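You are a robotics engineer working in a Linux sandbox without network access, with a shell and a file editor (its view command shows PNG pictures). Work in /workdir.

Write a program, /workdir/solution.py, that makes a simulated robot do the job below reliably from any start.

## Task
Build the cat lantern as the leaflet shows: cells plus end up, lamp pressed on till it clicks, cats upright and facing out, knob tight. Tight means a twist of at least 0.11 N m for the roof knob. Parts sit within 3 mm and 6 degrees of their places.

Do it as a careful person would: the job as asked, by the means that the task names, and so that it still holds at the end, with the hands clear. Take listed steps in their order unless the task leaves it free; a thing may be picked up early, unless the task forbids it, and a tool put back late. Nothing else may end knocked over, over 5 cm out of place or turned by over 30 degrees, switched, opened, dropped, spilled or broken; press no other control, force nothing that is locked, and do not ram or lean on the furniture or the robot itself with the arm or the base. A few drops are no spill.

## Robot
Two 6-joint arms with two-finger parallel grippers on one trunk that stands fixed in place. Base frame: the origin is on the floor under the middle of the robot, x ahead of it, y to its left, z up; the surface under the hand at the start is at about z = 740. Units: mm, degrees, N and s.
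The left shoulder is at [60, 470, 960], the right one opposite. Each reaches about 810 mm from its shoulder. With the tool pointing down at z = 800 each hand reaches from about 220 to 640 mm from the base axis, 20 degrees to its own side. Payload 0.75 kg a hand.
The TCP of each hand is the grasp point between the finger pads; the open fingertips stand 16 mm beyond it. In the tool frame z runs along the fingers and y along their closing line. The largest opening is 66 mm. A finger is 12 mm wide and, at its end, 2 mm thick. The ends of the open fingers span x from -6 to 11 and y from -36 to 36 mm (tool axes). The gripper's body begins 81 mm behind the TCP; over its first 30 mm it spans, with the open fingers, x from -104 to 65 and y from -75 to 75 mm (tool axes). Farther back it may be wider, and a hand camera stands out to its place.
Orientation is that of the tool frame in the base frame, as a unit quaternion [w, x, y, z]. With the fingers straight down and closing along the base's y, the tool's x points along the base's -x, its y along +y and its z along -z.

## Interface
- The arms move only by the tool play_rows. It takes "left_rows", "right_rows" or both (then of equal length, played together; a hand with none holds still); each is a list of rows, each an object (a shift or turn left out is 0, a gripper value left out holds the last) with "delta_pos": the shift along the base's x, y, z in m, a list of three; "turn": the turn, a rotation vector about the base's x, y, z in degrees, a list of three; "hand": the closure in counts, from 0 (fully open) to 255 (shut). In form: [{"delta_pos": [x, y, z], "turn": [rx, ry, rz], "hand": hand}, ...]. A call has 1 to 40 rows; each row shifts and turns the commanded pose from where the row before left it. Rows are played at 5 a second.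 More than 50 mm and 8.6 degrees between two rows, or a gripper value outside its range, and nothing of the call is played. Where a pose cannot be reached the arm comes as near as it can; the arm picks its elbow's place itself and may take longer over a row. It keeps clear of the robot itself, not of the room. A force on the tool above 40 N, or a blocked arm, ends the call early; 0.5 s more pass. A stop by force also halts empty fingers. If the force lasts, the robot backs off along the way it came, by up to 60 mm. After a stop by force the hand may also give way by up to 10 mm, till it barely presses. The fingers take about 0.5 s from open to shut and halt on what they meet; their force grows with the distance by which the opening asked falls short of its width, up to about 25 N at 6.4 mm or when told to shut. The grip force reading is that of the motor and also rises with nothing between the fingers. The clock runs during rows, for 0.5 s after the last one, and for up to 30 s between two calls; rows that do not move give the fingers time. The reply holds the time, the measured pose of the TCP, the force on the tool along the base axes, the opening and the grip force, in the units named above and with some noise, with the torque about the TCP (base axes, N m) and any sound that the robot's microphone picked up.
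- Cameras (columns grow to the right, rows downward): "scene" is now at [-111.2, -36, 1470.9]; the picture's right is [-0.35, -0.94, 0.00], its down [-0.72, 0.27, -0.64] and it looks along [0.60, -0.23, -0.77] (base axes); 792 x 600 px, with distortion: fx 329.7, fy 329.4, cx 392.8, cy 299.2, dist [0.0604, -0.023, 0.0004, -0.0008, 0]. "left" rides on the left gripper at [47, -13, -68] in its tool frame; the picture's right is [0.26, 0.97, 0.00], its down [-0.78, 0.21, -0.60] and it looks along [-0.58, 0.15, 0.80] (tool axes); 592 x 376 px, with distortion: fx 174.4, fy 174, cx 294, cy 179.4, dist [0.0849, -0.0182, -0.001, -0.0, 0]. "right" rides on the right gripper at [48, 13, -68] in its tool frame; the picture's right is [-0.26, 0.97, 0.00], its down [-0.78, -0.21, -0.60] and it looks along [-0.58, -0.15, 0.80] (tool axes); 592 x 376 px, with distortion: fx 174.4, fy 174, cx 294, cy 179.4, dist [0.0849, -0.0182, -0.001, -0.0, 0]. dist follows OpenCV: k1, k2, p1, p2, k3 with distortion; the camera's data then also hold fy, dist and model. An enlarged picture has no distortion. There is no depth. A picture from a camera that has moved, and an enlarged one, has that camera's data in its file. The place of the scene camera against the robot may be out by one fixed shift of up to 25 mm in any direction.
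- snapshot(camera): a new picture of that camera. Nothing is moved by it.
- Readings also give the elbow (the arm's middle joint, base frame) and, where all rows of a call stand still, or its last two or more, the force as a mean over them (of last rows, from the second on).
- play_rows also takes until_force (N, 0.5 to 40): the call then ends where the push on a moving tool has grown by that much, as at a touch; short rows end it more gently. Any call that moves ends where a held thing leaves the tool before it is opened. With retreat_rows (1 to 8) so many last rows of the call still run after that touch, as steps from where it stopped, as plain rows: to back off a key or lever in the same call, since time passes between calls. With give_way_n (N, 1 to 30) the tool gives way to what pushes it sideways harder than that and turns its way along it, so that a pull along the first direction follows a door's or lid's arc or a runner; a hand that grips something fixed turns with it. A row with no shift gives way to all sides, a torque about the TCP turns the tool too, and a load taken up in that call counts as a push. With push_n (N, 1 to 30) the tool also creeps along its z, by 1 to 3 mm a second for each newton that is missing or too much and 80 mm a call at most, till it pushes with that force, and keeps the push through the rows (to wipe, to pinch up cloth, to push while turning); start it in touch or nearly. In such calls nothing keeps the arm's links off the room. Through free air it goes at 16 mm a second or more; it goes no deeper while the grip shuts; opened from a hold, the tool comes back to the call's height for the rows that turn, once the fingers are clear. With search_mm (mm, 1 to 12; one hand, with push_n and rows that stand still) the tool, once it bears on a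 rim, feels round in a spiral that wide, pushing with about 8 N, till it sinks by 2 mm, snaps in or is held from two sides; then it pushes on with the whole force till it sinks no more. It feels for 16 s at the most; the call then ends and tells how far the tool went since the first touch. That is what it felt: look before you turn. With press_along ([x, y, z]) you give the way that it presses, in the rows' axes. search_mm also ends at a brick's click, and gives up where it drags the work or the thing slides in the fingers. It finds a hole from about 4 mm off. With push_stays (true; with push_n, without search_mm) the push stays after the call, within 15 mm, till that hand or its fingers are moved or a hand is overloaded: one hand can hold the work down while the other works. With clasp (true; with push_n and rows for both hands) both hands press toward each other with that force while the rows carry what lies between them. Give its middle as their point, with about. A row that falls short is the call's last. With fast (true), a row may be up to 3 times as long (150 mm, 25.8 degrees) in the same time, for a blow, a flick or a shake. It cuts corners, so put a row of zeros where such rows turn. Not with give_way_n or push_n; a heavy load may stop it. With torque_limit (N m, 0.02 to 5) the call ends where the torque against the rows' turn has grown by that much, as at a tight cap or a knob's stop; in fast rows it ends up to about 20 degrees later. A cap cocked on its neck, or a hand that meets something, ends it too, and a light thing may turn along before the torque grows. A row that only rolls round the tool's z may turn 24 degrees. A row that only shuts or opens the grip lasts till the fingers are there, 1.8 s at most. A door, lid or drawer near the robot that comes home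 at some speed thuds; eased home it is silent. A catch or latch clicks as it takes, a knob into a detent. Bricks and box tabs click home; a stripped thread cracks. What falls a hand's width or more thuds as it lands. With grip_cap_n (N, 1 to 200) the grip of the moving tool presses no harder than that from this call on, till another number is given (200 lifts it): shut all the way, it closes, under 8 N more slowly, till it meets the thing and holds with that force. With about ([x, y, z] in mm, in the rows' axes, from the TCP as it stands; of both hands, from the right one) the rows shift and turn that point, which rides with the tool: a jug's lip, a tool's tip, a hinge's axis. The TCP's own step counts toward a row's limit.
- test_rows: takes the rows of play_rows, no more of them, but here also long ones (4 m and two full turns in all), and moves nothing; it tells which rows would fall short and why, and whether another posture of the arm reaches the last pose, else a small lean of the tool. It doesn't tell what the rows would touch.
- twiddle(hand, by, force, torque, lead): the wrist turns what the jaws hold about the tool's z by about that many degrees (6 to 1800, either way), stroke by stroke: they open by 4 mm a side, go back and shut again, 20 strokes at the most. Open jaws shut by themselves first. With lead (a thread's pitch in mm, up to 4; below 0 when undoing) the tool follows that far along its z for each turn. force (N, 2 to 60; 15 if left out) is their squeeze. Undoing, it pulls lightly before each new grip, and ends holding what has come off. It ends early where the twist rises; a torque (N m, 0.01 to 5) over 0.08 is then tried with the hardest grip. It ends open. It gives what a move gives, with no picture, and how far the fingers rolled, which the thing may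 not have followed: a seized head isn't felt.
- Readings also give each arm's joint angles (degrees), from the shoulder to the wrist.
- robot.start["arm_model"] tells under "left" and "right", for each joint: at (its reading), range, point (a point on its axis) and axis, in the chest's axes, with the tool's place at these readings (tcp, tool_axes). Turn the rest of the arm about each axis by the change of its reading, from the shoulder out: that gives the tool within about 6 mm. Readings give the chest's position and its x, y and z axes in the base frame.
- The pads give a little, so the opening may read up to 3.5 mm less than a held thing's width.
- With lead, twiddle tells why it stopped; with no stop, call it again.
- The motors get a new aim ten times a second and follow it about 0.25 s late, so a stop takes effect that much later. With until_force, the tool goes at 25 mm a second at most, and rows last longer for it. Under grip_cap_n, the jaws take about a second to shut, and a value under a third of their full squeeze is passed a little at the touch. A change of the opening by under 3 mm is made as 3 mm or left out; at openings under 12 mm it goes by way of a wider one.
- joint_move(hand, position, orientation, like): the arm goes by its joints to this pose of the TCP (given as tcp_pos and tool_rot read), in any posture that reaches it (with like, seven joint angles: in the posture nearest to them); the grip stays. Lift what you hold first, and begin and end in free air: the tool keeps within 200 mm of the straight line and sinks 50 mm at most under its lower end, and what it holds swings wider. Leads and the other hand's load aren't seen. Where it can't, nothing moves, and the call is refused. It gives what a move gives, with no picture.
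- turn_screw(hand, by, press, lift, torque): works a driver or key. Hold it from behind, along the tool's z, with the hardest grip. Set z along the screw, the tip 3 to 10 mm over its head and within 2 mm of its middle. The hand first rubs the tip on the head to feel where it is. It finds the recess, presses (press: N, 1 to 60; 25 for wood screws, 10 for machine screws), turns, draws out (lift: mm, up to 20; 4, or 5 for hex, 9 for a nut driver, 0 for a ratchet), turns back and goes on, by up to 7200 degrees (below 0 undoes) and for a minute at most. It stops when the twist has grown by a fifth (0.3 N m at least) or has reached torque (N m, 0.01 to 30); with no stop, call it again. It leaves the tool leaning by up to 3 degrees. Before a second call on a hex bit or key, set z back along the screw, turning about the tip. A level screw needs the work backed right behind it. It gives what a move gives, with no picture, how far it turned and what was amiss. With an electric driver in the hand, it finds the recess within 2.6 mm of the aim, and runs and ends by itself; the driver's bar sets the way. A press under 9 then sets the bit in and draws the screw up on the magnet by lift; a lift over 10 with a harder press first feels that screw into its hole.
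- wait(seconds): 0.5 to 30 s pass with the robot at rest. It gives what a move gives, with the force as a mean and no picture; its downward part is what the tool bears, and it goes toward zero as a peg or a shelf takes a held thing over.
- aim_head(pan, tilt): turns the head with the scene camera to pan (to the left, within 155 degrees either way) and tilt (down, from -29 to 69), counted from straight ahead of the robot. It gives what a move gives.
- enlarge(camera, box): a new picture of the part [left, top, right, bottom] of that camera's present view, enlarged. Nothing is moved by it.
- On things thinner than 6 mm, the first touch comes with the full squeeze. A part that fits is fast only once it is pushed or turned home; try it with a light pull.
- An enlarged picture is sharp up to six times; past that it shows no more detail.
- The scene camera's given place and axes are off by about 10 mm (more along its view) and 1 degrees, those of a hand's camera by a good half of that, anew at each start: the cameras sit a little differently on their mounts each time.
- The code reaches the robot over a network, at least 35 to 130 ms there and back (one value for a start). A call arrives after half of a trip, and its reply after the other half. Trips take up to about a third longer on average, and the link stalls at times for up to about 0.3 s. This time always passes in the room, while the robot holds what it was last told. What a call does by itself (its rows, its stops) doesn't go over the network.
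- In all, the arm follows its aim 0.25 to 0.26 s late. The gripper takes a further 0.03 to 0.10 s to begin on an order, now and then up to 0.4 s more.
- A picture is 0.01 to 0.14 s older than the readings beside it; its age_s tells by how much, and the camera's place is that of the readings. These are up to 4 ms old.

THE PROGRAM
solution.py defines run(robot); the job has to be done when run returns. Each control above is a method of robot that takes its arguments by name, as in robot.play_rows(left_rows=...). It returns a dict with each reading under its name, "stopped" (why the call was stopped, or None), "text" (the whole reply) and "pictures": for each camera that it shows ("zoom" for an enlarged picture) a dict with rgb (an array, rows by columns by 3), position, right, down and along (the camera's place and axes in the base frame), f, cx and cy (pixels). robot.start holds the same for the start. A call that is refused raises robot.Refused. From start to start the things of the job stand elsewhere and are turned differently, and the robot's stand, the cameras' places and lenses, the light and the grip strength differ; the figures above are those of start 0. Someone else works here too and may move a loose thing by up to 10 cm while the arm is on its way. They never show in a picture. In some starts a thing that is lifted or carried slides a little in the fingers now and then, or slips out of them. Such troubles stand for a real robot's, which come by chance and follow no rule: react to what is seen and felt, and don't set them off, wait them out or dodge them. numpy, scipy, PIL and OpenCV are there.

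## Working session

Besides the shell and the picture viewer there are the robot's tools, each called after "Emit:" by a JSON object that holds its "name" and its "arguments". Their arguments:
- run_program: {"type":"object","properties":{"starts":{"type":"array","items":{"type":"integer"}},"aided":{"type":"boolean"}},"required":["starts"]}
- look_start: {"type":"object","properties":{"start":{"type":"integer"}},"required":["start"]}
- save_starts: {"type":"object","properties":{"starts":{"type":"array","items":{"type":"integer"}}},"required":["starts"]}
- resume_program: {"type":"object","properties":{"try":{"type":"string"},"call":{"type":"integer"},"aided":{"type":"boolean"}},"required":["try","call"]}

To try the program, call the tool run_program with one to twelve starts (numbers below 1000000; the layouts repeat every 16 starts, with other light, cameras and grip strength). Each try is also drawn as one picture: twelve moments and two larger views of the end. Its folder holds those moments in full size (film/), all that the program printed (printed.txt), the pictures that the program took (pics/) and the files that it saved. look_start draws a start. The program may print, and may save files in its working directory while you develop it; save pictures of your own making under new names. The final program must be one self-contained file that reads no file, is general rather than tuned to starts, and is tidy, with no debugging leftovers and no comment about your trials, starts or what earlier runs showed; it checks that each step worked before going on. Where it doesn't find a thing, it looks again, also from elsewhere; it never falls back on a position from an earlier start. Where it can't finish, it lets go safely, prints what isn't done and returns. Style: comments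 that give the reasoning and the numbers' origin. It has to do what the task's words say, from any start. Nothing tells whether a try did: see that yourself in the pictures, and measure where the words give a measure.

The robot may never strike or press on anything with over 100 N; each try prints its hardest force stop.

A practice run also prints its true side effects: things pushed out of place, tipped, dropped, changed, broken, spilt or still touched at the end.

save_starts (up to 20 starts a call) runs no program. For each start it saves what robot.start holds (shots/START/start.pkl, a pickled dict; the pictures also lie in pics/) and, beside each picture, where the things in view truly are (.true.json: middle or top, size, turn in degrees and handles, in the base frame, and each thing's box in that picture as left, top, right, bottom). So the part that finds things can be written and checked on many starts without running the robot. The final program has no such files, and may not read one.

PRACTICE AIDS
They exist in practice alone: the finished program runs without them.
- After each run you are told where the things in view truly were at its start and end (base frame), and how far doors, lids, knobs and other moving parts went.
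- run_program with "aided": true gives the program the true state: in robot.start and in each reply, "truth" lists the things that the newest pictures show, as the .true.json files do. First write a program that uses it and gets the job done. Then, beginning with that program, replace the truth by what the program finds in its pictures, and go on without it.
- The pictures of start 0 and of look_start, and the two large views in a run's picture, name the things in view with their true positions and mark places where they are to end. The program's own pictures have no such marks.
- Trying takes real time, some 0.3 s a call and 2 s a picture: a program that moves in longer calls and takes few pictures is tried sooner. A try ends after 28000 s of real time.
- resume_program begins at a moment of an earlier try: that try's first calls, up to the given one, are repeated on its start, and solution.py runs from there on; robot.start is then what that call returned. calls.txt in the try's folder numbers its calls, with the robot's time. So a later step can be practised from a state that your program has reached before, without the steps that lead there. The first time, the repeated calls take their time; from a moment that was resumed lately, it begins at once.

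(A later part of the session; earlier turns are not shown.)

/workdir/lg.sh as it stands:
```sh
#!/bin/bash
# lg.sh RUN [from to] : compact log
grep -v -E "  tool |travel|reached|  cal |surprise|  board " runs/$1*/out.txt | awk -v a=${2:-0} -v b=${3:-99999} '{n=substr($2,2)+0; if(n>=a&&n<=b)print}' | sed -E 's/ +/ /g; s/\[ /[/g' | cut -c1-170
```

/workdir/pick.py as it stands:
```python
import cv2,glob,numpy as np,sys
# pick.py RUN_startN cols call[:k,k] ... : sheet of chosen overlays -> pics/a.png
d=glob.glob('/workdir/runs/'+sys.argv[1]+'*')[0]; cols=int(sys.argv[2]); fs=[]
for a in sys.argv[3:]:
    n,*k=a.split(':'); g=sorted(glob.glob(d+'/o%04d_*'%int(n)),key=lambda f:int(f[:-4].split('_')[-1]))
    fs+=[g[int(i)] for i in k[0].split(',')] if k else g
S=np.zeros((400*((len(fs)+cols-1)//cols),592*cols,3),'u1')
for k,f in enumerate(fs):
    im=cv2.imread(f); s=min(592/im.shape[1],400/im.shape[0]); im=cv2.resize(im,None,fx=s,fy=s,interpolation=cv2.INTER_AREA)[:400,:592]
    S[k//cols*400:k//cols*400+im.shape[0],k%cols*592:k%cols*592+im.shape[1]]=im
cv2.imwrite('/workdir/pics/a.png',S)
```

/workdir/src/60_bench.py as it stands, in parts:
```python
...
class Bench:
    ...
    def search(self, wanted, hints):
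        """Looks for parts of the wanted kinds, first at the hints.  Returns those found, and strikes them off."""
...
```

```bash
cd /workdir && ./lg.sh 026_start167 500 600 | grep -v measure | cut -c1-110; ./lg.sh 026_start165 685 760 | cut -c1-150
```

```text
 794.3 #507 gripped panel 1.80 [0.32 -0.73 0.13 0.04 0.11 -0.09] [-5.8 -3.6 0.4]
 796.6 #508 bring right 5.59 16 inf inf
 806.0 #513 down 84.10 0 [-0.1 -0.44 0.59] [3.1 1.4 -0.4]
 806.0 #517 line [-0.53 -0.09 0. 0.33 -0.27 0.38] 84.46
 813.0 #518 down 69.50 0 [0.43 0.6 6.36] [12. 1.3 6.8]
 815.1 #519 down 68.50 2 [-0.24 0.16 7.32] [-6.4 -1.6 4.5]
 817.5 #520 down 67.50 3 [0.01 0.89 8.3 ] [-3.5 -1. 7.6]
 820.0 #521 down 66.50 4 [1.6 1.01 9.23] [4.7 -0.3 9.3]
 820.0 #521 BLOCKED panel
 821.9 #523 down 84.10 0 [-0.1 -1.64 -0.17] [1.6 0.6 -2.7]
 821.9 #527 line [-1.89 -1.93 0. -0.24 0.02 -0.19] 84.08
 827.4 #528 down 84.10 0 [-0.47 -2.09 0.68] [3.7 0.3 -0.9]
 827.4 #532 line [-1.85 -0.79 0. 0.12 0.07 0.15] 85.27
 833.8 #533 down 69.50 0 [-0.16 -1.54 0.31] [6.3 1. 0. ]
 835.4 #534 down 68.50 2 [-0.07 -1.39 1.31] [8.9 0.5 0.4]
 836.9 #535 down 67.50 3 [-0.36 -1.19 2.33] [8. 0.8 1.2]
 838.5 #536 down 66.50 4 [-0.38 -0.57 3.22] [6.5 0.6 1.5]
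 838.5 #536 BLOCKED panel
 840.7 #538 down 84.10 0 [-0.23 -1.4 0.18] [-0.3 -0.2 -2.1]
 840.7 #542 line [-1.34 -1.04 0. 0.07 0.11 0.24] 84.54
 847.5 #543 down 69.50 0 [0.73 -1.08 0.43] [5.8 0.5 -0.1]
 849.1 #544 down 68.50 2 [0.42 0.44 1.6 ] [6.3 1.2 2.2]
 850.6 #545 down 67.50 3 [-0.14 0.52 2.65] [16.5 1.6 2.8]
 852.2 #546 down 66.50 4 [-0.34 0.63 3.63] [7.1 -0.1 4.4]
 852.2 #546 BLOCKED panel
 854.4 #548 down 84.10 0 [0.54 -1.35 -0.12] [1. -0.6 -1.6]
 854.4 #552 line [-1.35 -0.77 0. 0.12 0.04 0.12] 84.13
 861.2 #553 down 69.50 0 [0.19 1.2 7.45] [8.4 -0.2 7.5]
 863.6 #554 down 68.50 2 [0.42 1.77 8.53] [9.8 0.7 7.6]
 866.0 #555 down 67.50 3 [0.66 1.64 9.36] [-1. -1.3 8.6]
 868.5 #556 down 66.50 4 [0.72 2.41 10.53] [7.9 0.1 10.2]
 868.5 #556 BLOCKED panel
 870.5 #558 down 84.10 0 [0. -1.79 0.1 ] [0.4 -0.7 -1.9]
 870.5 #562 line [-1.27 -1.69 -0. 0.08 -0.09 0.19] 84.85
 877.3 #563 down 69.50 0 [-0.32 -1.15 0.95] [5.5 0.3 0.9]
 878.8 #564 down 68.50 2 [-0.06 -0.93 1.88] [6.9 0.4 1.4]
 880.4 #565 down 67.50 3 [0.87 -0.76 3.35] [-15.3 -2.2 1.1]
 882.1 #566 down 66.50 4 [0.53 -0.46 4.06] [-11.5 -1.5 1.9]
 882.1 #566 BLOCKED panel
 884.3 #568 down 84.10 0 [-0.59 -1.28 -0.13] [2.5 -0.1 -2.6]
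 884.3 #572 line [-1.45 -0.5 -0. -0.21 0.07 0.08] 84.25
 891.3 #573 down 69.50 0 [-0.4 2.03 8.56] [-3.3 -1.1 7.1]
 893.7 #574 down 68.50 2 [1.06 2.09 9.34] [14.2 1.1 9.8]
 896.2 #575 down 67.50 3 [0.47 1.85 10.44] [12.3 0.9 9.8]
 898.8 #576 down 66.50 4 [1.04 1.71 10.95] [-1.9 0.2 9.9]
 898.8 #576 BLOCKED panel
 901.1 #578 down 93.30 0 [0.42 -1.1 -0.54] [1.3 -0.3 -2. ]
 901.1 #578 TROUBLE the panel does not go into its seat
 901.1 #578 bring right 10.59 16 inf 13.36
 913.0 #583 down 84.10 0 [-0.26 -0.25 -0.2 ] [-6.8 -0.5 -0.7]
 913.0 #587 line [-0.77 -4.54 0. 6.5 0.36 -1.11] 87.69
 918.9 #588 down 84.10 0 [0.56 -1.44 -0.45] [1.1 0.1 -1. ]
 918.9 #592 line [-0.62 -1.07 -0. 0.03 -0.05 0.11] 83.20
 923.7 #593 down 69.50 0 [-0.59 -1.5 -1.47] [7.7 0.4 -2.2]
 923.7 #597 line [-0.43 -0.19 -0. 0.28 0.16 -0.03] 67.67
 927.5 #598 down 60 0 [-0.57 -0.94 -2.55] [-0.9 -0.2 -2.8]
 929.7 #599 down 42 0 [-0.67 -0.68 -0.83] [5.7 1.7 -2. ]
 932.1 #600 down 24 0 [-1.53 -0.6 -0.22] [-7.8 -0.4 -2.3]
1014.9 #690 measure panel [(0.88, 58), (0.97, 197)] [0.9] [-0.36 0.11 0.19 -0. -0.08 0. ]
1014.9 #690 SEATED panel [-0.21 -0.35 0.19 -0. -0.08 0.18]
1014.9 #690 mem 266
1014.9 #690 CHOSE top frame [66. -170. 13.] right tilt 0.00 [23.38 -40.5 5.5 ]
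1021.2 #695 measure top frame [(0.81, 742), (0.76, 1023)] [0.76 0.71] [0.43 0.05 0.11 -0.11 -0.18 0.01]
1027.0 #698 gripped top frame 8.80 [-0.73 0.24 0.8 -0.09 -0.09 -0.18] [9.8 1.7 -0.1]
1029.0 #699 bring right 0.03 0 inf inf
1031.8 #700 reply play_rows stopped in row 8 (right hand): the held thing left the tool; the commanded pose is now the measured one []
1031.8 #700 TROUBLE the right arm met something on its way
1047.8 #715 found top frame 0.67 [82.61 -159.72 7.96] 4.64
1047.8 #715 CHOSE top frame [82.61 -159.72 7.96] right tilt 0.00 [-23.38 -40.5 5.5 ]
1070.8 #720 measure top frame [(0.82, 695), (0.74, 1024)] [0.75 0.7 ] [-0.18 -0.11 0.37 -0.14 0.09 -0.19]
1085.4 #728 TROUBLE the fingers did not get hold of the top frame
1085.4 #728 CHOSE top frame [82.46 -159.85 8.34] right tilt 0.00 [-46.77 0. 5.5 ]
1092.0 #733 measure top frame [(0.8, 537), (0.76, 516)] [0.73 0.68] [-1.22 0.57 1.2 0.17 0.15 0.3 ]
1100.6 #738 gripped top frame 8.80 [0.13 0.04 -0.39 -0.08 0.06 -0.05] [0.3 -0.1 -0.6]
1102.5 #739 bring right 0.14 0 inf inf
1105.2 #740 reply play_rows stopped in row 7 (right hand): the held thing left the tool; the commanded pose is now the measured one []
1105.2 #740 TROUBLE the right arm met something on its way
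1121.3 #754 found top frame 0.75 [42.61 -154.34 4.37] 5.21
1121.3 #754 CHOSE top frame [42.61 -154.34 4.37] right tilt 7.00 [23.38 -40.5 5.5 ]
1141.7 #759 measure top frame [(0.83, 755), (0.79, 533)] [0.32 0.74] [-3.42 1.99 4.91 0.13 0.44 0.01]
```

```bash
cd /workdir && ./lg.sh 026_start167 495 600 | grep -E "measure|CHOSE" | cut -c1-150;  grep -E "travel" runs/026_start167/out.txt | awk '{n=substr($2,2)+0; if(n>=495&&n<=600)print}'; python pick.py 026_start167 3 517 572 587 592
```

```text
 774.4 #496 measure panel [(0.14, 7), (0.92, 66)] [0.72 0.67] [-0.01 0.05 0.37 0.01 0.07 -0.83]
 774.4 #496 CHOSE panel [103.61 245. 35.47] right tilt 52.00 [0. -12. 62.]
 784.1 #501 measure panel [(0.95, 119), (0.9, 222)] [0.84] [-0.19 -0. 0.26 0.04 1.17 0.09]
 801.1 #512 measure panel [(0.86, 189), (0.89, 148)] [0.71 0.69 0.76] [-0.35 7.88 -5.52 -5.57 -0.23 1.05]
 806.0 #517 measure panel [(0.85, 191), (0.77, 177), (0.73, 96)] [0.72 0.67 0.65] [0.26 0.18 -0.52 0.13 -0.28 0.13]
 821.9 #527 measure panel [(0.71, 190), (0.78, 179), (0.79, 106)] [0.72 0.69 0.67] [0.12 -1.27 0.3 -0.28 -0.06 0.03]
 827.4 #532 measure panel [(0.77, 190), (0.83, 178), (0.81, 97)] [0.76 0.7 0.71] [0.04 -0.02 0.29 0.24 0.01 -0.04]
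 840.7 #542 measure panel [(0.79, 189), (0.8, 181), (0.8, 105)] [0.76 0.72 0.71] [-0.04 -0.37 0.48 0.18 0.09 -0.04]
 854.4 #552 measure panel [(0.83, 189), (0.81, 180), (0.82, 105)] [0.77 0.72 0.71] [0.02 0.21 0.07 0.03 -0.02 0.08]
 870.5 #562 measure panel [(0.82, 189), (0.81, 187), (0.72, 111)] [0.77 0.72 0.71] [0.04 -0.68 0.53 0.02 0.03 -0.08]
 884.3 #572 measure panel [(0.79, 190), (0.79, 185), (0.74, 118)] [0.75 0.7 0.7 ] [0.04 -0.53 0.45 -0.26 0.01 0.08]
 908.3 #582 measure panel [(0.8, 192), (0.79, 186)] [0.75 0.72 0.72] [0.12 -0.68 -0.25 -0.65 -0.12 0.1 ]
 913.0 #587 measure panel [(0.81, 192), (0.92, 221), (0.95, 168)] [0.77 0.72 0.81] [-0.15 -4.45 3.91 6.48 0.59 -1.41]
 918.9 #592 measure panel [(0.95, 191), (0.94, 208), (0.96, 165)] [0.91] [0.03 0.14 -0.52 0.01 -0.08 0.01]
 923.7 #597 measure panel [(0.92, 173), (0.95, 208), (0.95, 184)] [0.9] [-0.03 0.21 -0.06 0.15 0.02 -0.01]
 778.6 #497 travel right 3 [28.86 54.78 58.07 60.15 53.07 90.49] 
 796.6 #508 travel right 3 [ 11.54  38.72  70.95  35.98 108.24  43.1 ] 
 901.1 #578 travel right 1 [  9.78  43.29  65.45  39.31 113.57  44.53] 
```

View /workdir/pics/a.png

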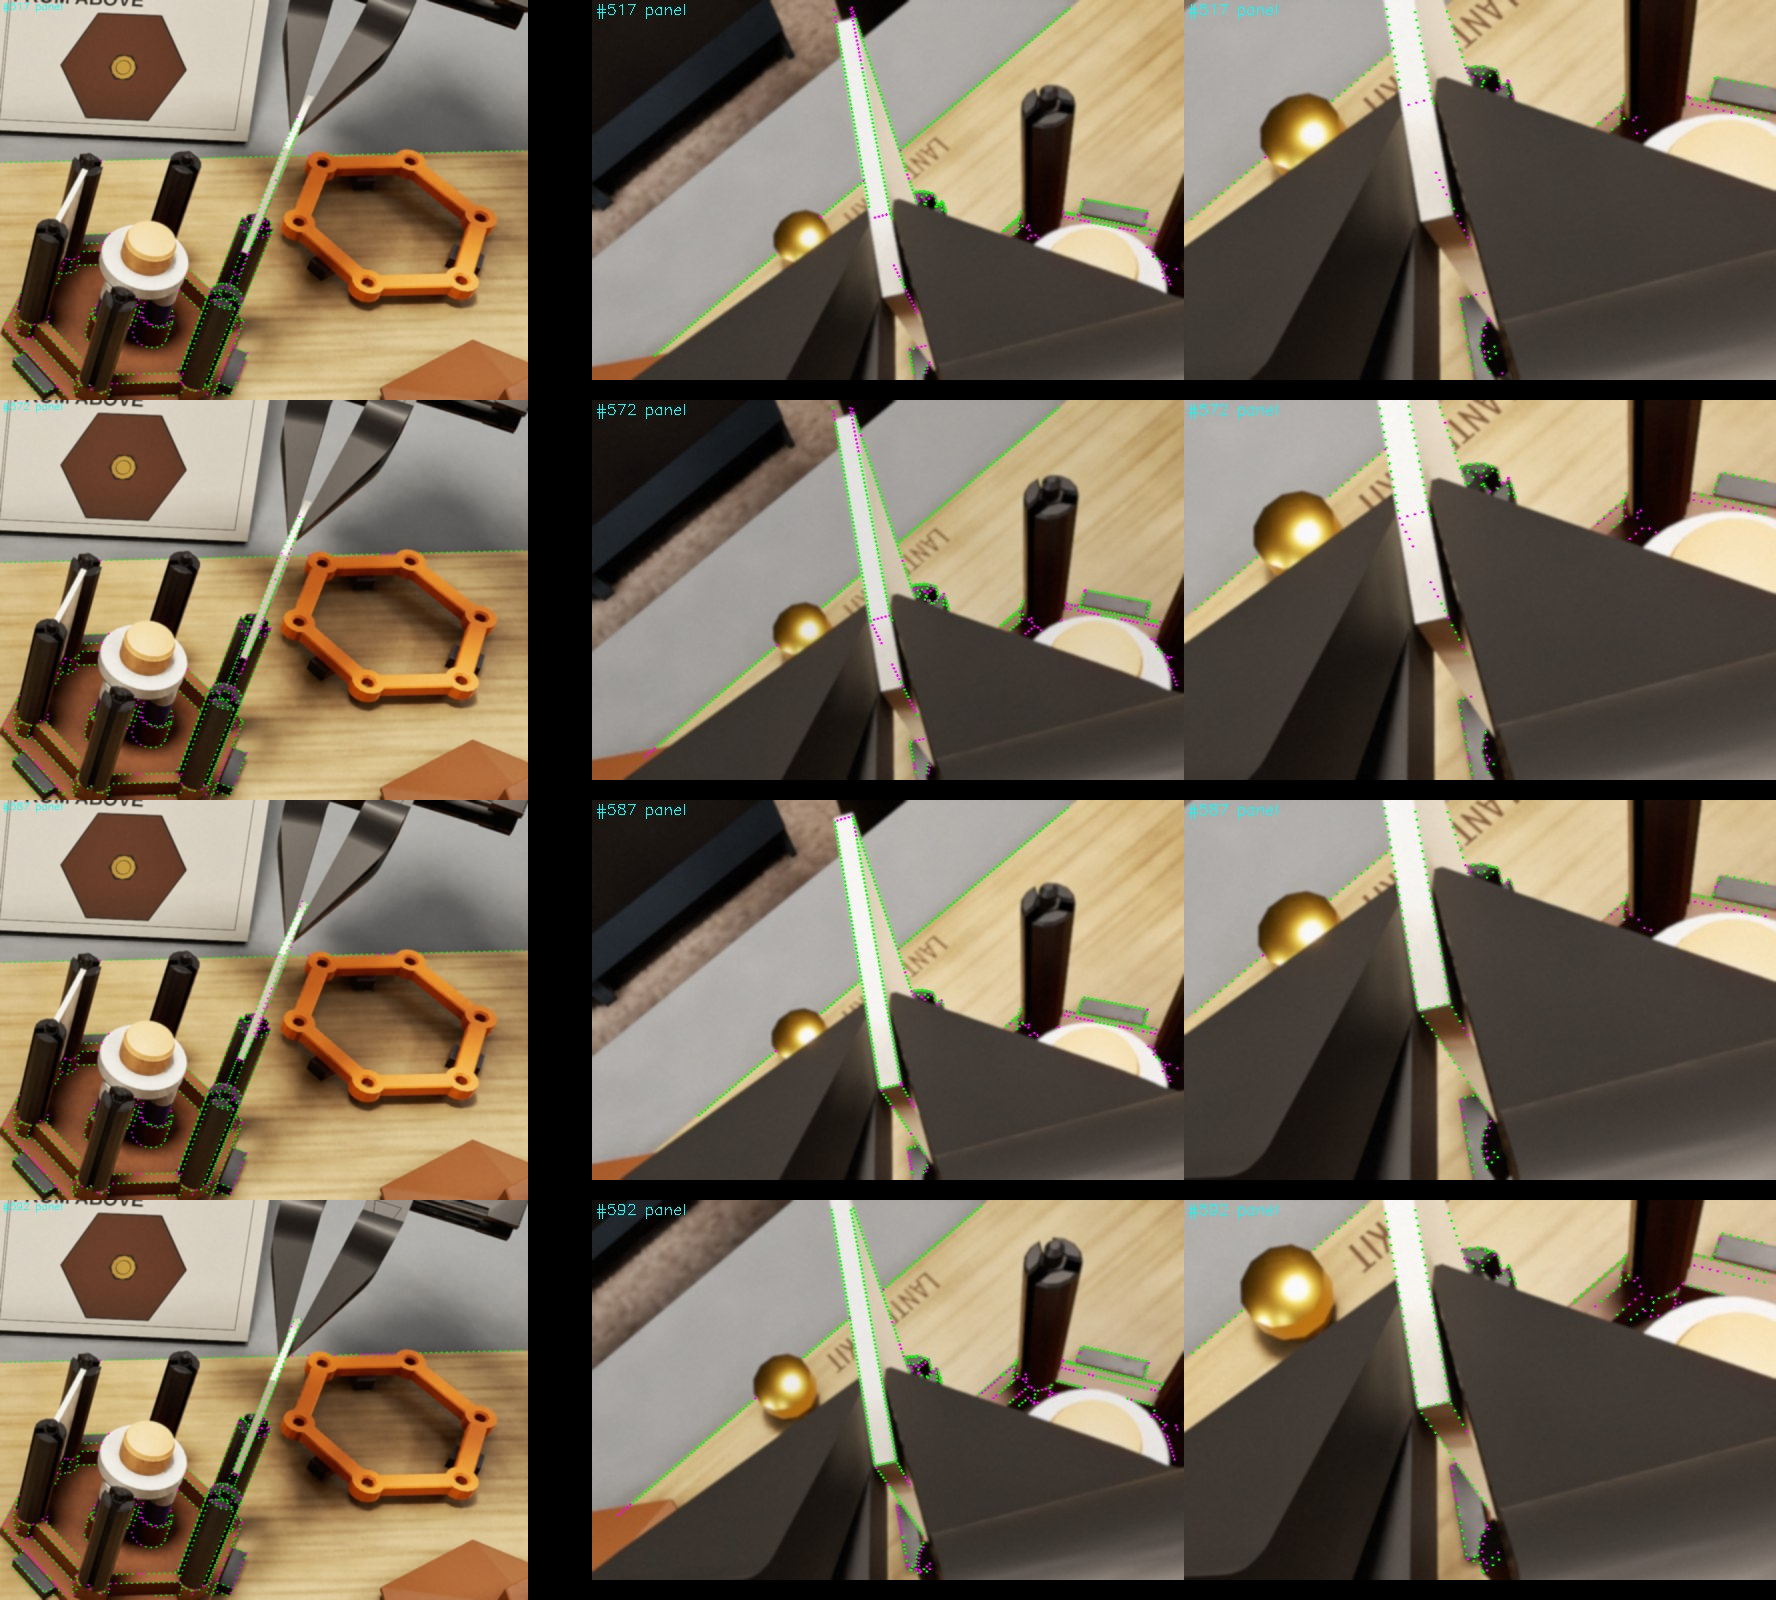

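```bash
cd /workdir && grep -n "def find_slide" -A48 src/55_finding.py; cat dev/cap.py dev/pn.py; ls keep/pan | head -30; grep " #51[0-2] " runs/026_start167/out.txt
```

```text
187:def find_slide(part, views, others):
188-    """Shifts a post or panel along its length to where its ends fit clearly better; returns whether it did."""
189-    first, tried = part.T, []
190-    for shift in range(-24, 13):
191-        part.T = first @ at(z=shift)
192-        tried.append((ends_agreement(part, views, others) - 0.08 * bool(shift), part.T))
193-    part.T = max(tried, key=lambda t: t[0])[1]
194-    return norm(part.T - first) > 0
195-
196-
197-def find_spin(post, views, others):
198-    """Turns a post about its axis to where its ends fit best."""
199-    first, cov, tried, J = post.T, post.cov, [], transfer(pose(-POST.middle))
200-    for yaw in range(-60, 60, 12):
201-        post.T, post.cov = first @ at(yaw=yaw), J @ spread(0.4, (0.4, 0.4, 5)) @ J.T
202-        fit(views, [post], [post], others, wide=False)
203-        tried.append((ends_agreement(post, views, others), post.T))
204-    best = max(tried, key=lambda t: t[0])[1]
205-    post.T, post.cov = best if abs(change_of(first, best)[5]) > 6 else first, cov
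206-
207-
208-def rating(part, views, known):
209-    """Fits a guess to some views, and tells how well they bear it out: 0 to 1."""
210-    agree, count, _ = fit(views, [part], [part], known)
211-    colour = colour_match(views, part, known)
212-    if part.kind is POSTS and agree * colour > 0.3:
213-        # Only its ends tell which way round a post lies.  Its grooves hardly show, so less has to agree.
214-        tried = []
215-        for part.T in (part.T, part.T @ pose(POST.middle, turn(X * 180)) @ pose(-POST.middle)):
216-            find_slide(part, views, known)
217-            find_spin(part, views, known)
218-            agree, count, _ = fit(views, [part], [part], known, wide=False)
219-            tried.append((0.4 * agree + 0.9 * ends_agreement(part, views, known), count, part.T))
220-        agree, count, part.T = max(tried, key=lambda t: t[0])
221-    #dbg part.note=(agree,count,colour)
222-    # Few edge points may agree by chance, so they count for less.
223-    return agree * count / (count + 40) * colour
224-
225-
226-def identify(wanted, searched, views, known, room, hints):
227-    """Guesses at parts of the wanted kinds, in the searched views and at the hints.
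228-
229-    Returns them with their ratings by all the views, the best first.
230-    """
231-    spots = [(view, spot) for view in searched for spot in stray_spots(view, known)]
232-    rated = []
233-    for hint in hints:
234-        part = Part(hint.kind, hint.T)
235-        part.cov = hint.cov
# cap.py RUN... : replays runs and pickles every held-panel measurement (views, guesses, result) to keep/pan/RUN.pkl
from rp import *
import copy
os.makedirs('/workdir/keep/pan',exist_ok=True)
for run in sys.argv[1:]:
    G=replay(run); B=G['Bench']; R=G['R']; OUT=[]
    _m,_look=B.measure,B.look; cur=[]
    def look(s,arm,points=None,most=6):
        v=_look(s,arm,points,most); cur.append(R.k-1); return v
    def measure(s,arm,part,guesses,bearers=(),focus=None):
        cur.clear(); r=_m(s,arm,part,guesses,bearers,focus)
        if part.kind.name=='panel' and part.parent is arm.tool:
            n=3 if focus is not None else 2
            OUT.append(dict(run=run,call=R.n,ks=cur[-n:],pics=[R.__class__.L[R.n-n+1+i][2]['pictures']['zoom'] for i in range(n)] if 0 else [G['L'][R.n-n+1+i][2]['pictures']['zoom'] for i in range(n)],
              side=arm.side,tool=arm.tool.T,cam=arm.camera.T,eye=s.eye.T,guess=guesses[0][0],T=part.T,width=arm.width,seen=r,
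              parts=[(p.kind.name,p.place()) for p in s.parts if p is not part],bodies=[[b.place() for b in a.body] for a in s.arms],deck=s.deck.T))
        return r
    B.look,B.measure=look,measure
    try: G['run'](R)
    except (Stop,AssertionError): pass
    pickle.dump(OUT,open('/workdir/keep/pan/%s.pkl'%run,'wb')); print(run,len(OUT),R.n,flush=True)
# pn.py : loads captured held-panel measurements
from all import *
import pickle,glob,sys
np.set_printoptions(precision=2,suppress=True,linewidth=200)
KINDS={k.name:k for k,_ in STEPS}
def load(run):
    d='/workdir/runs/'+run; files=sorted(glob.glob(d+'/pics/*_zoom.png'),key=lambda f:int(f.split('/')[-1].split('_')[0]))
    for m in pickle.load(open('/workdir/keep/pan/%s.pkl'%run,'rb')):
        m['files']=[files[k] for k in m['ks']]; yield m
def scene(m):
    tool=Frame(m['tool']); cam=Frame(m['cam'],parent=tool); eye=Frame(m['eye'])
    views=[View(dict(p,rgb=cv2.imread(f)[...,::-1].copy()),cam if i else eye) for i,(p,f) in enumerate(zip(m['pics'],m['files']))]
    part=Part(PANELS,m['T']); part.parent=tool
    solids=[Frame(at(),shape=BOARD),Frame(at(),shape=BASE),Frame(m['deck'],shape=DECK),part]+[Part(KINDS[n],T) for n,T in m['parts']]
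    for side,Ts in zip(('right','left'),m['bodies']):
        solids+=[Frame(T,shape=s) for T,s in zip(Ts,[*FINGERS,PALMS[side],LOWER_ARM])]
    return views,part,solids
def rate(views,part,solids):
    ag=[Outline(v,[part],solids).agreement() for v in views]; w=[.5,1,1][:len(ag)]
    return np.dot(w,[a.sum() for a in ag])/(np.dot(w,[len(a) for a in ag])+15),[(round(float(a.mean()),2),len(a)) for a in ag if len(a)]
def draw(v,part,solids):
    im=v.smooth.copy(); o=Outline(v,[part],solids,most=1500)
    for q,a in zip(o.pixels,o.agreement()): cv2.circle(im,tuple(np.round(q*8).astype(int)),6,(0,255,0) if a else (255,0,255),-1,cv2.LINE_AA,3)
    return im[...,::-1]
025_start87.pkl
025_start96.pkl
 801.1 #510   tool right 0.66 417 [ 0.04  0.37  0.52 -0.03  0.06  0.25]
 801.1 #512   measure panel [(0.86, 189), (0.89, 148)] [0.71 0.69 0.76] [-0.35  7.88 -5.52 -5.57 -0.23  1.05]
```

```bash
cd /workdir && ls runs/025_start87/pics | wc -l; python - <<'E'
import re,glob,numpy as np
np.set_printoptions(precision=1,suppress=True,linewidth=220)
for f in sorted(glob.glob('runs/02[56]_*/out.txt')):
    if '168' in f: continue
    held=False; seq=[]; outs=[]
    for l in open(f):
        if 'gripped' in l or 'SEATED' in l or 'CHOSE' in l or 'SET DOWN' in l:
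            if seq and 'SEATED' in l: seq=seq[:-1]
            if any(np.abs(s[2]).max()>2.5 for s in seq):
                print(f[5:-8],kind,' '.join('#%s%s%s'%(n,'' if np.abs(c).max()<1.5 else '('+re.sub(' +',' ',r)+')',' '+re.sub(' +',' ',str(c)) if np.abs(c).max()>1.5 else '') if n!='B' else 'BLOCK' for n,r,c in seq)[:330])
            seq=[]; held='gripped' in l
            if held: kind=l.split('gripped ')[1].split()[0]
        m=re.search(r'#(\d+) +measure .*\] \[([^\]]*)\] \[([^\]]*)\]',l)
        if m and held: seq.append((m.group(1),m.group(2),np.array(m.group(3).split(),float)))
        if 'BLOCKED' in l and held: seq.append(('B','',np.zeros(6)))
E
```

```text
954
025_start118 post #446(0.77 0.71) [-0.5 2.7 0. 1.9 0.2 -1.1] #451 #458
025_start118 panel #626(0.92) [ 0.1 -0. -3.3 -1. 0.1 -0.5] #631 #635
025_start118 panel #828(0.83) [ 1.3 -3.5 -0.8 -1.3 -0.8 -0.3] #833
025_start139 panel #616(0.89) [ 0.1 2.1 -2.5 0.6 -0.1 0.8] #621
025_start139 panel #647 #652(0.77 0.73 0.73) [ 0.4 -1.9 -2.6 -0.1 -0.1 -0.1] #657(0.86) [-2.8 2.2 4.9 0.4 0.1 0.5] #661
025_start139 roof #900(0.69 0.62) [-0.3 0.3 -5.2 0.1 0.4 -0.1] #905 #911
025_start141 lamp #204 #209 #216(0.84) [-0.7 -0.7 0.3 -2.3 2.6 1.7] BLOCK #222 #228
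025_start148 panel #742 #747(0.84) [ 0.4 -3.3 -5.6 -0.9 -0.2 0.7] #752 #757
025_start152 cell #98 #103(0.72 0.72) [ 0.1 -1.1 4.5 -0.2 -0.3 -0.3]
025_start152 panel #566(0.83) [-0.1 0.2 -2.8 -0.6 0.4 -0.7] #571
025_start87 panel #566(0.75 0.77 0.76) [ 0.4 1.8 -6.5 0.3 -0.6 0.6] #571 #576 #582
025_start87 roof #784(0.74 0.68) [-0. 0.2 -2.9 -0. 0.1 0.7] #789 #794
025_start90 post #387(0.44 0.45 0.45) [ 0. 3.7 -2.6 1.7 0.1 0.1] #392 #398
025_start90 panel #609(0.84) [ 0.4 -0.2 -6.7 0.1 0. 0.7] #614 #622
025_start92 panel #496(0.9) [ 0.5 4.7 -1.8 3.1 -0.1 0.3] #501 #507
025_start92 panel #729(0.85) [ 0.8 -0.6 -4.8 -0.4 -0.5 1.1] #734 #739
025_start95 panel #536(0.79 0.74 0.75) [-0.5 -3. -0.9 0.7 0.1 0.1] #542(0.92) [ 0.3 4. 1.2 -0.4 0.2 -0.1]
025_start95 panel #551 #556 #561(0.57 0.44) [-0.8 2.9 -3. -0.6 -0.1 0.5] #565(0.72 0.66) [-0.5 -1.5 3. -0.5 0.1 -0.2]
025_start97 cell #182 #187(0.75 0.65) [-1.1 -0.5 2.5 0.1 0.1 -0.1]
025_start97 panel #837(0.8 0.74 0.73) [ 0.5 -2.4 1. -1.2 -0.3 0. ] #842(0.74 0.7 ) [-0.5 2. 3.1 0.1 0.1 -0.2]
025_start99 lamp #190 #195 BLOCK #205 BLOCK #215(0.91) [ 1.5 0.4 0.3 1.6 -5.5 0.3] #220 BLOCK #230 #237
025_start99 post #343 #348 #356(0.69 0.63) [ 0.6 2.8 0.1 2.2 -0.5 1.3]
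026_start160 knob #851 #856 #861(0.75 0.71) [ 0.8 0.5 -0. 1.8 -2.7 -1.3]
026_start161 panel #597(0.79 0.75 0.75) [-0.5 -0.5 -2.5 0.1 0.5 -0.2] #602(0.82 0.78 0.81) [-0.4 2.2 0.8 1.6 0.3 -0.1] #607(0.91) [ 0.2 -1.5 2.1 -0.7 -0.1 0.1] #613
026_start162 post #346(0.66 0.61) [ 0.5 2.6 -0.3 1.1 -0.5 -0.2] #351 #358(0.69 0.64) [-0.3 1.7 -0.2 1. 0.2 -0.4]
026_start163 panel #572(0.74 0.83) [-0.2 -7.3 -2.2 -5.5 0. -0.2] #577 #583
026_start163 roof #736(0.69 0.65) [ 0.3 0.1 -4.5 -0.2 -0.2 0.2] #741 #746
026_start164 lamp #220 #225 #233(0.83) [ 1. -0. 0.2 0. -3.7 -0.7]
026_start164 diffuser #290(0.74 0.71) [-0.5 -0. -0.9 1.1 -1.5 -0.2] #295 #302(0.9) [-0.5 -0.2 0.1 -1.1 2.7 0.1]
026_start164 panel #569(0.77 0.86) [ 0.2 -2.9 -3.5 -3.9 -0.1 -0.3] #574(0.82 0.77) [-1.6 0.4 -0. 0.1 0.1 0.2] #578
026_start164 top #817(0.73 0.68) [ 0.2 0.1 -3.8 -0.5 -0.2 -0.4] #822 #828
026_start165 panel #497(0.84) [ 0.6 -1.7 -3.8 -0.8 -0.4 0.8] #502 #508
026_start165 top #771(0.3 0.36 0.7 ) [-0.8 -1.1 -8. -2.7 -1.3 0.7] #776 #782
026_start166 panel #611(0.84) [ 0.4 0.5 -2.6 2. 0.6 -1.4] #616 #621
026_start167 panel #512(0.71 0.69 0.76) [-0.3 7.9 -5.5 -5.6 -0.2 1.1] #517 BLOCK #527 #532 BLOCK #542 BLOCK #552 BLOCK #562 BLOCK #572 BLOCK #582 #587(0.77 0.72 0.81) [-0.1 -4.5 3.9 6.5 0.6 -1.4] #592 #597
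026_start167 knob #892 #897 #903(0.71 0.65) [ 1. -0.3 -0.1 -1. -3.4 -0.3]
026_start169 cell #135(0.72 0.67) [ 2.6 -0. -0.1 0.1 -1.3 0. ] #140
026_start169 panel #524(0.73 0.7 0.7 ) [-0.2 -0.9 -5.1 -1.1 0.3 0.2] #529 #535
026_start169 panel #563(0.84) [-0.6 3.4 -5.3 1.9 0.3 -0.5] #568 #573
026_start170 lamp #175(0.62 0.71) [-4. -0.1 0.9 0.3 6.1 0.5] #180 #186(0.8 0.74) [-0.5 -0. 0. -0.1 1.9 -0.5]
026_start171 panel #553 #558 BLOCK #568 BLOCK #578 BLOCK #588 BLOCK #598 BLOCK #608 BLOCK #618(0.92) [ 0.1 -0.1 -3.8 -0.2 -0. -0. ] #623 #628 BLOCK #638 BLOCK #648 BLOCK #658 #663 BLOCK #673 BLOCK #683 BLOCK #693 #698 BLOCK #708 BLOCK #718 BLOCK #728 BLOCK #738 BLOCK #748 BLOCK #758 #763 #768(0.45 0.41) [ 0.5 -1.6 0.4 -1.1 -0.4 -0.1]
026_start171 panel #794 #799(0.81 0.83) [ 0.1 0.9 -3.9 1.1 0.2 -0.1] #804 BLOCK #814 #819 BLOCK #829 #834 BLOCK #844 #849 #854
026_start171 panel #883(0.78 0.73 0.78) [ 1. -1.1 -1.8 -3.9 -0.8 -0.1] #888
026_start171 panel #896 #901(0.83) [ 0.7 2.1 -3.3 3. -0.6 0.7] #906 #913
026_start171 panel #974 #979(0.64 0.82) [ 0.6 -3.2 -6.2 -0.3 -0.3 0.9] #984
```

```bash
cd /workdir && ls && wc -l src/* && diff -rq src old/src_026; cat src/50_room.py
```

```text
build.py
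dev
endsheet.py
keep
lg.sh
mont.py
old
ov.py
pick.py
pics
rep.py
runs
shots
show_truth.py
solution.py
src
start0
tr.sh
   175 src/10_geometry.py
    68 src/20_shapes.py
    25 src/25_gripper.py
   276 src/30_vision.py
    73 src/35_plan_view.py
    63 src/40_arm.py
   225 src/45_hand.py
    64 src/50_room.py
    98 src/52_parts.py
   253 src/55_finding.py
   421 src/60_bench.py
   252 src/65_planning.py
   499 src/70_building.py
  2492 total
# ---------------------------------------------------------------- keeping clear

def sprinkled(shape, gap):
    """Points all over a shape, about gap mm apart."""
    points = []
    for a, b, c in shape.triangles:
        steps = np.linspace(0, 1, int(2 * max(norm(b - a), norm(c - a), norm(c - b)) / gap) + 2)
        u, v = (w[np.add.outer(steps, steps) < 1.001, None] for w in np.meshgrid(steps, steps))
        points.append(a + u * (b - a) + v * (c - a))
    points = np.concatenate([shape.triangles.reshape(-1, 3), *points])
    return points[np.unique(np.floor(points / gap), axis=0, return_index=True)[1]]


TIP_POINTS = sprinkled(FINGERS[0], 3)
TIP_POINTS = TIP_POINTS[TIP_POINTS[:, 2] > -16]
ROOT_POINTS = sprinkled(FINGERS[0], 8)
ROOT_POINTS = ROOT_POINTS[ROOT_POINTS[:, 2] < -14]
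PALM_POINTS = {side: sprinkled(shape, 12) for side, shape in PALMS.items()}
FOREARM_POINTS = sprinkled(LOWER_ARM, 22)


def hand_points(side, width):
    """Points on the fingers' ends, on their roots and on the rest of the hand."""
    pairs = [np.r_[p + Y * width / 2, p * [1, -1, 1] - Y * width / 2] for p in (TIP_POINTS, ROOT_POINTS)]
    return [*pairs, PALM_POINTS[side]]


class Room:
    """The height of what stands on the table, in tenths of a mm on a millimetre grid in the board's frame."""

    CORNER, SIZE = np.array([-480, -760]), (900, 1520)

    def __init__(self, things):
        heights = np.full(self.SIZE[::-1], 10 * TABLE_Z, np.int16)
        triangles = np.concatenate([carry(t.place(), t.shape.triangles) for t in things])
        normals = np.cross(triangles[:, 1] - triangles[:, 0], triangles[:, 2] - triangles[:, 0])
        triangles = triangles[normals[:, 2] > 1e-6]
        spots = np.round((triangles[..., :2] - self.CORNER) * 16).astype(np.int32)
        tops = triangles[..., 2].max(1)
        for k in np.argsort(tops):
            cv2.fillConvexPoly(heights, spots[k], round(10 * tops[k]), cv2.LINE_8, 4)
        self.grown = {0: heights}

    def height(self, points, margin=0):
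        """The greatest height within margin mm of each point."""
        if margin not in self.grown:
            less = max(m for m in self.grown if m < margin)
            disc = cv2.getStructuringElement(cv2.MORPH_ELLIPSE, (2 * (margin - less) + 1,) * 2)
            self.grown[margin] = cv2.dilate(self.grown[less], disc)
        u, v = (np.clip((points[..., k] - self.CORNER[k] + 0.5).astype(np.int32), 0, self.SIZE[k] - 1) for k in (0, 1))
        return self.grown[margin][v, u] / np.float32(10)

    def clear(self, poses, points, margin):
        """For each pose, whether these points of its frame stay margin mm beside everything, or half that over it."""
        poses = poses.astype(np.float32)
        placed = np.float32(points) @ poses[:, :3, :3].transpose(0, 2, 1) + poses[:, None, :3, 3]
        return (placed[..., 2] > self.height(placed, margin) + margin / 2).all(1)

    def takes_hand(self, poses, side, width, margins):
        """For each tool pose, whether the fingers' ends, their roots and the palm keep their margins."""
        good = np.ones(len(poses), bool)
        for points, margin in zip(hand_points(side, width), margins):
            good[good] = self.clear(poses[good], points, margin)
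        return good
```

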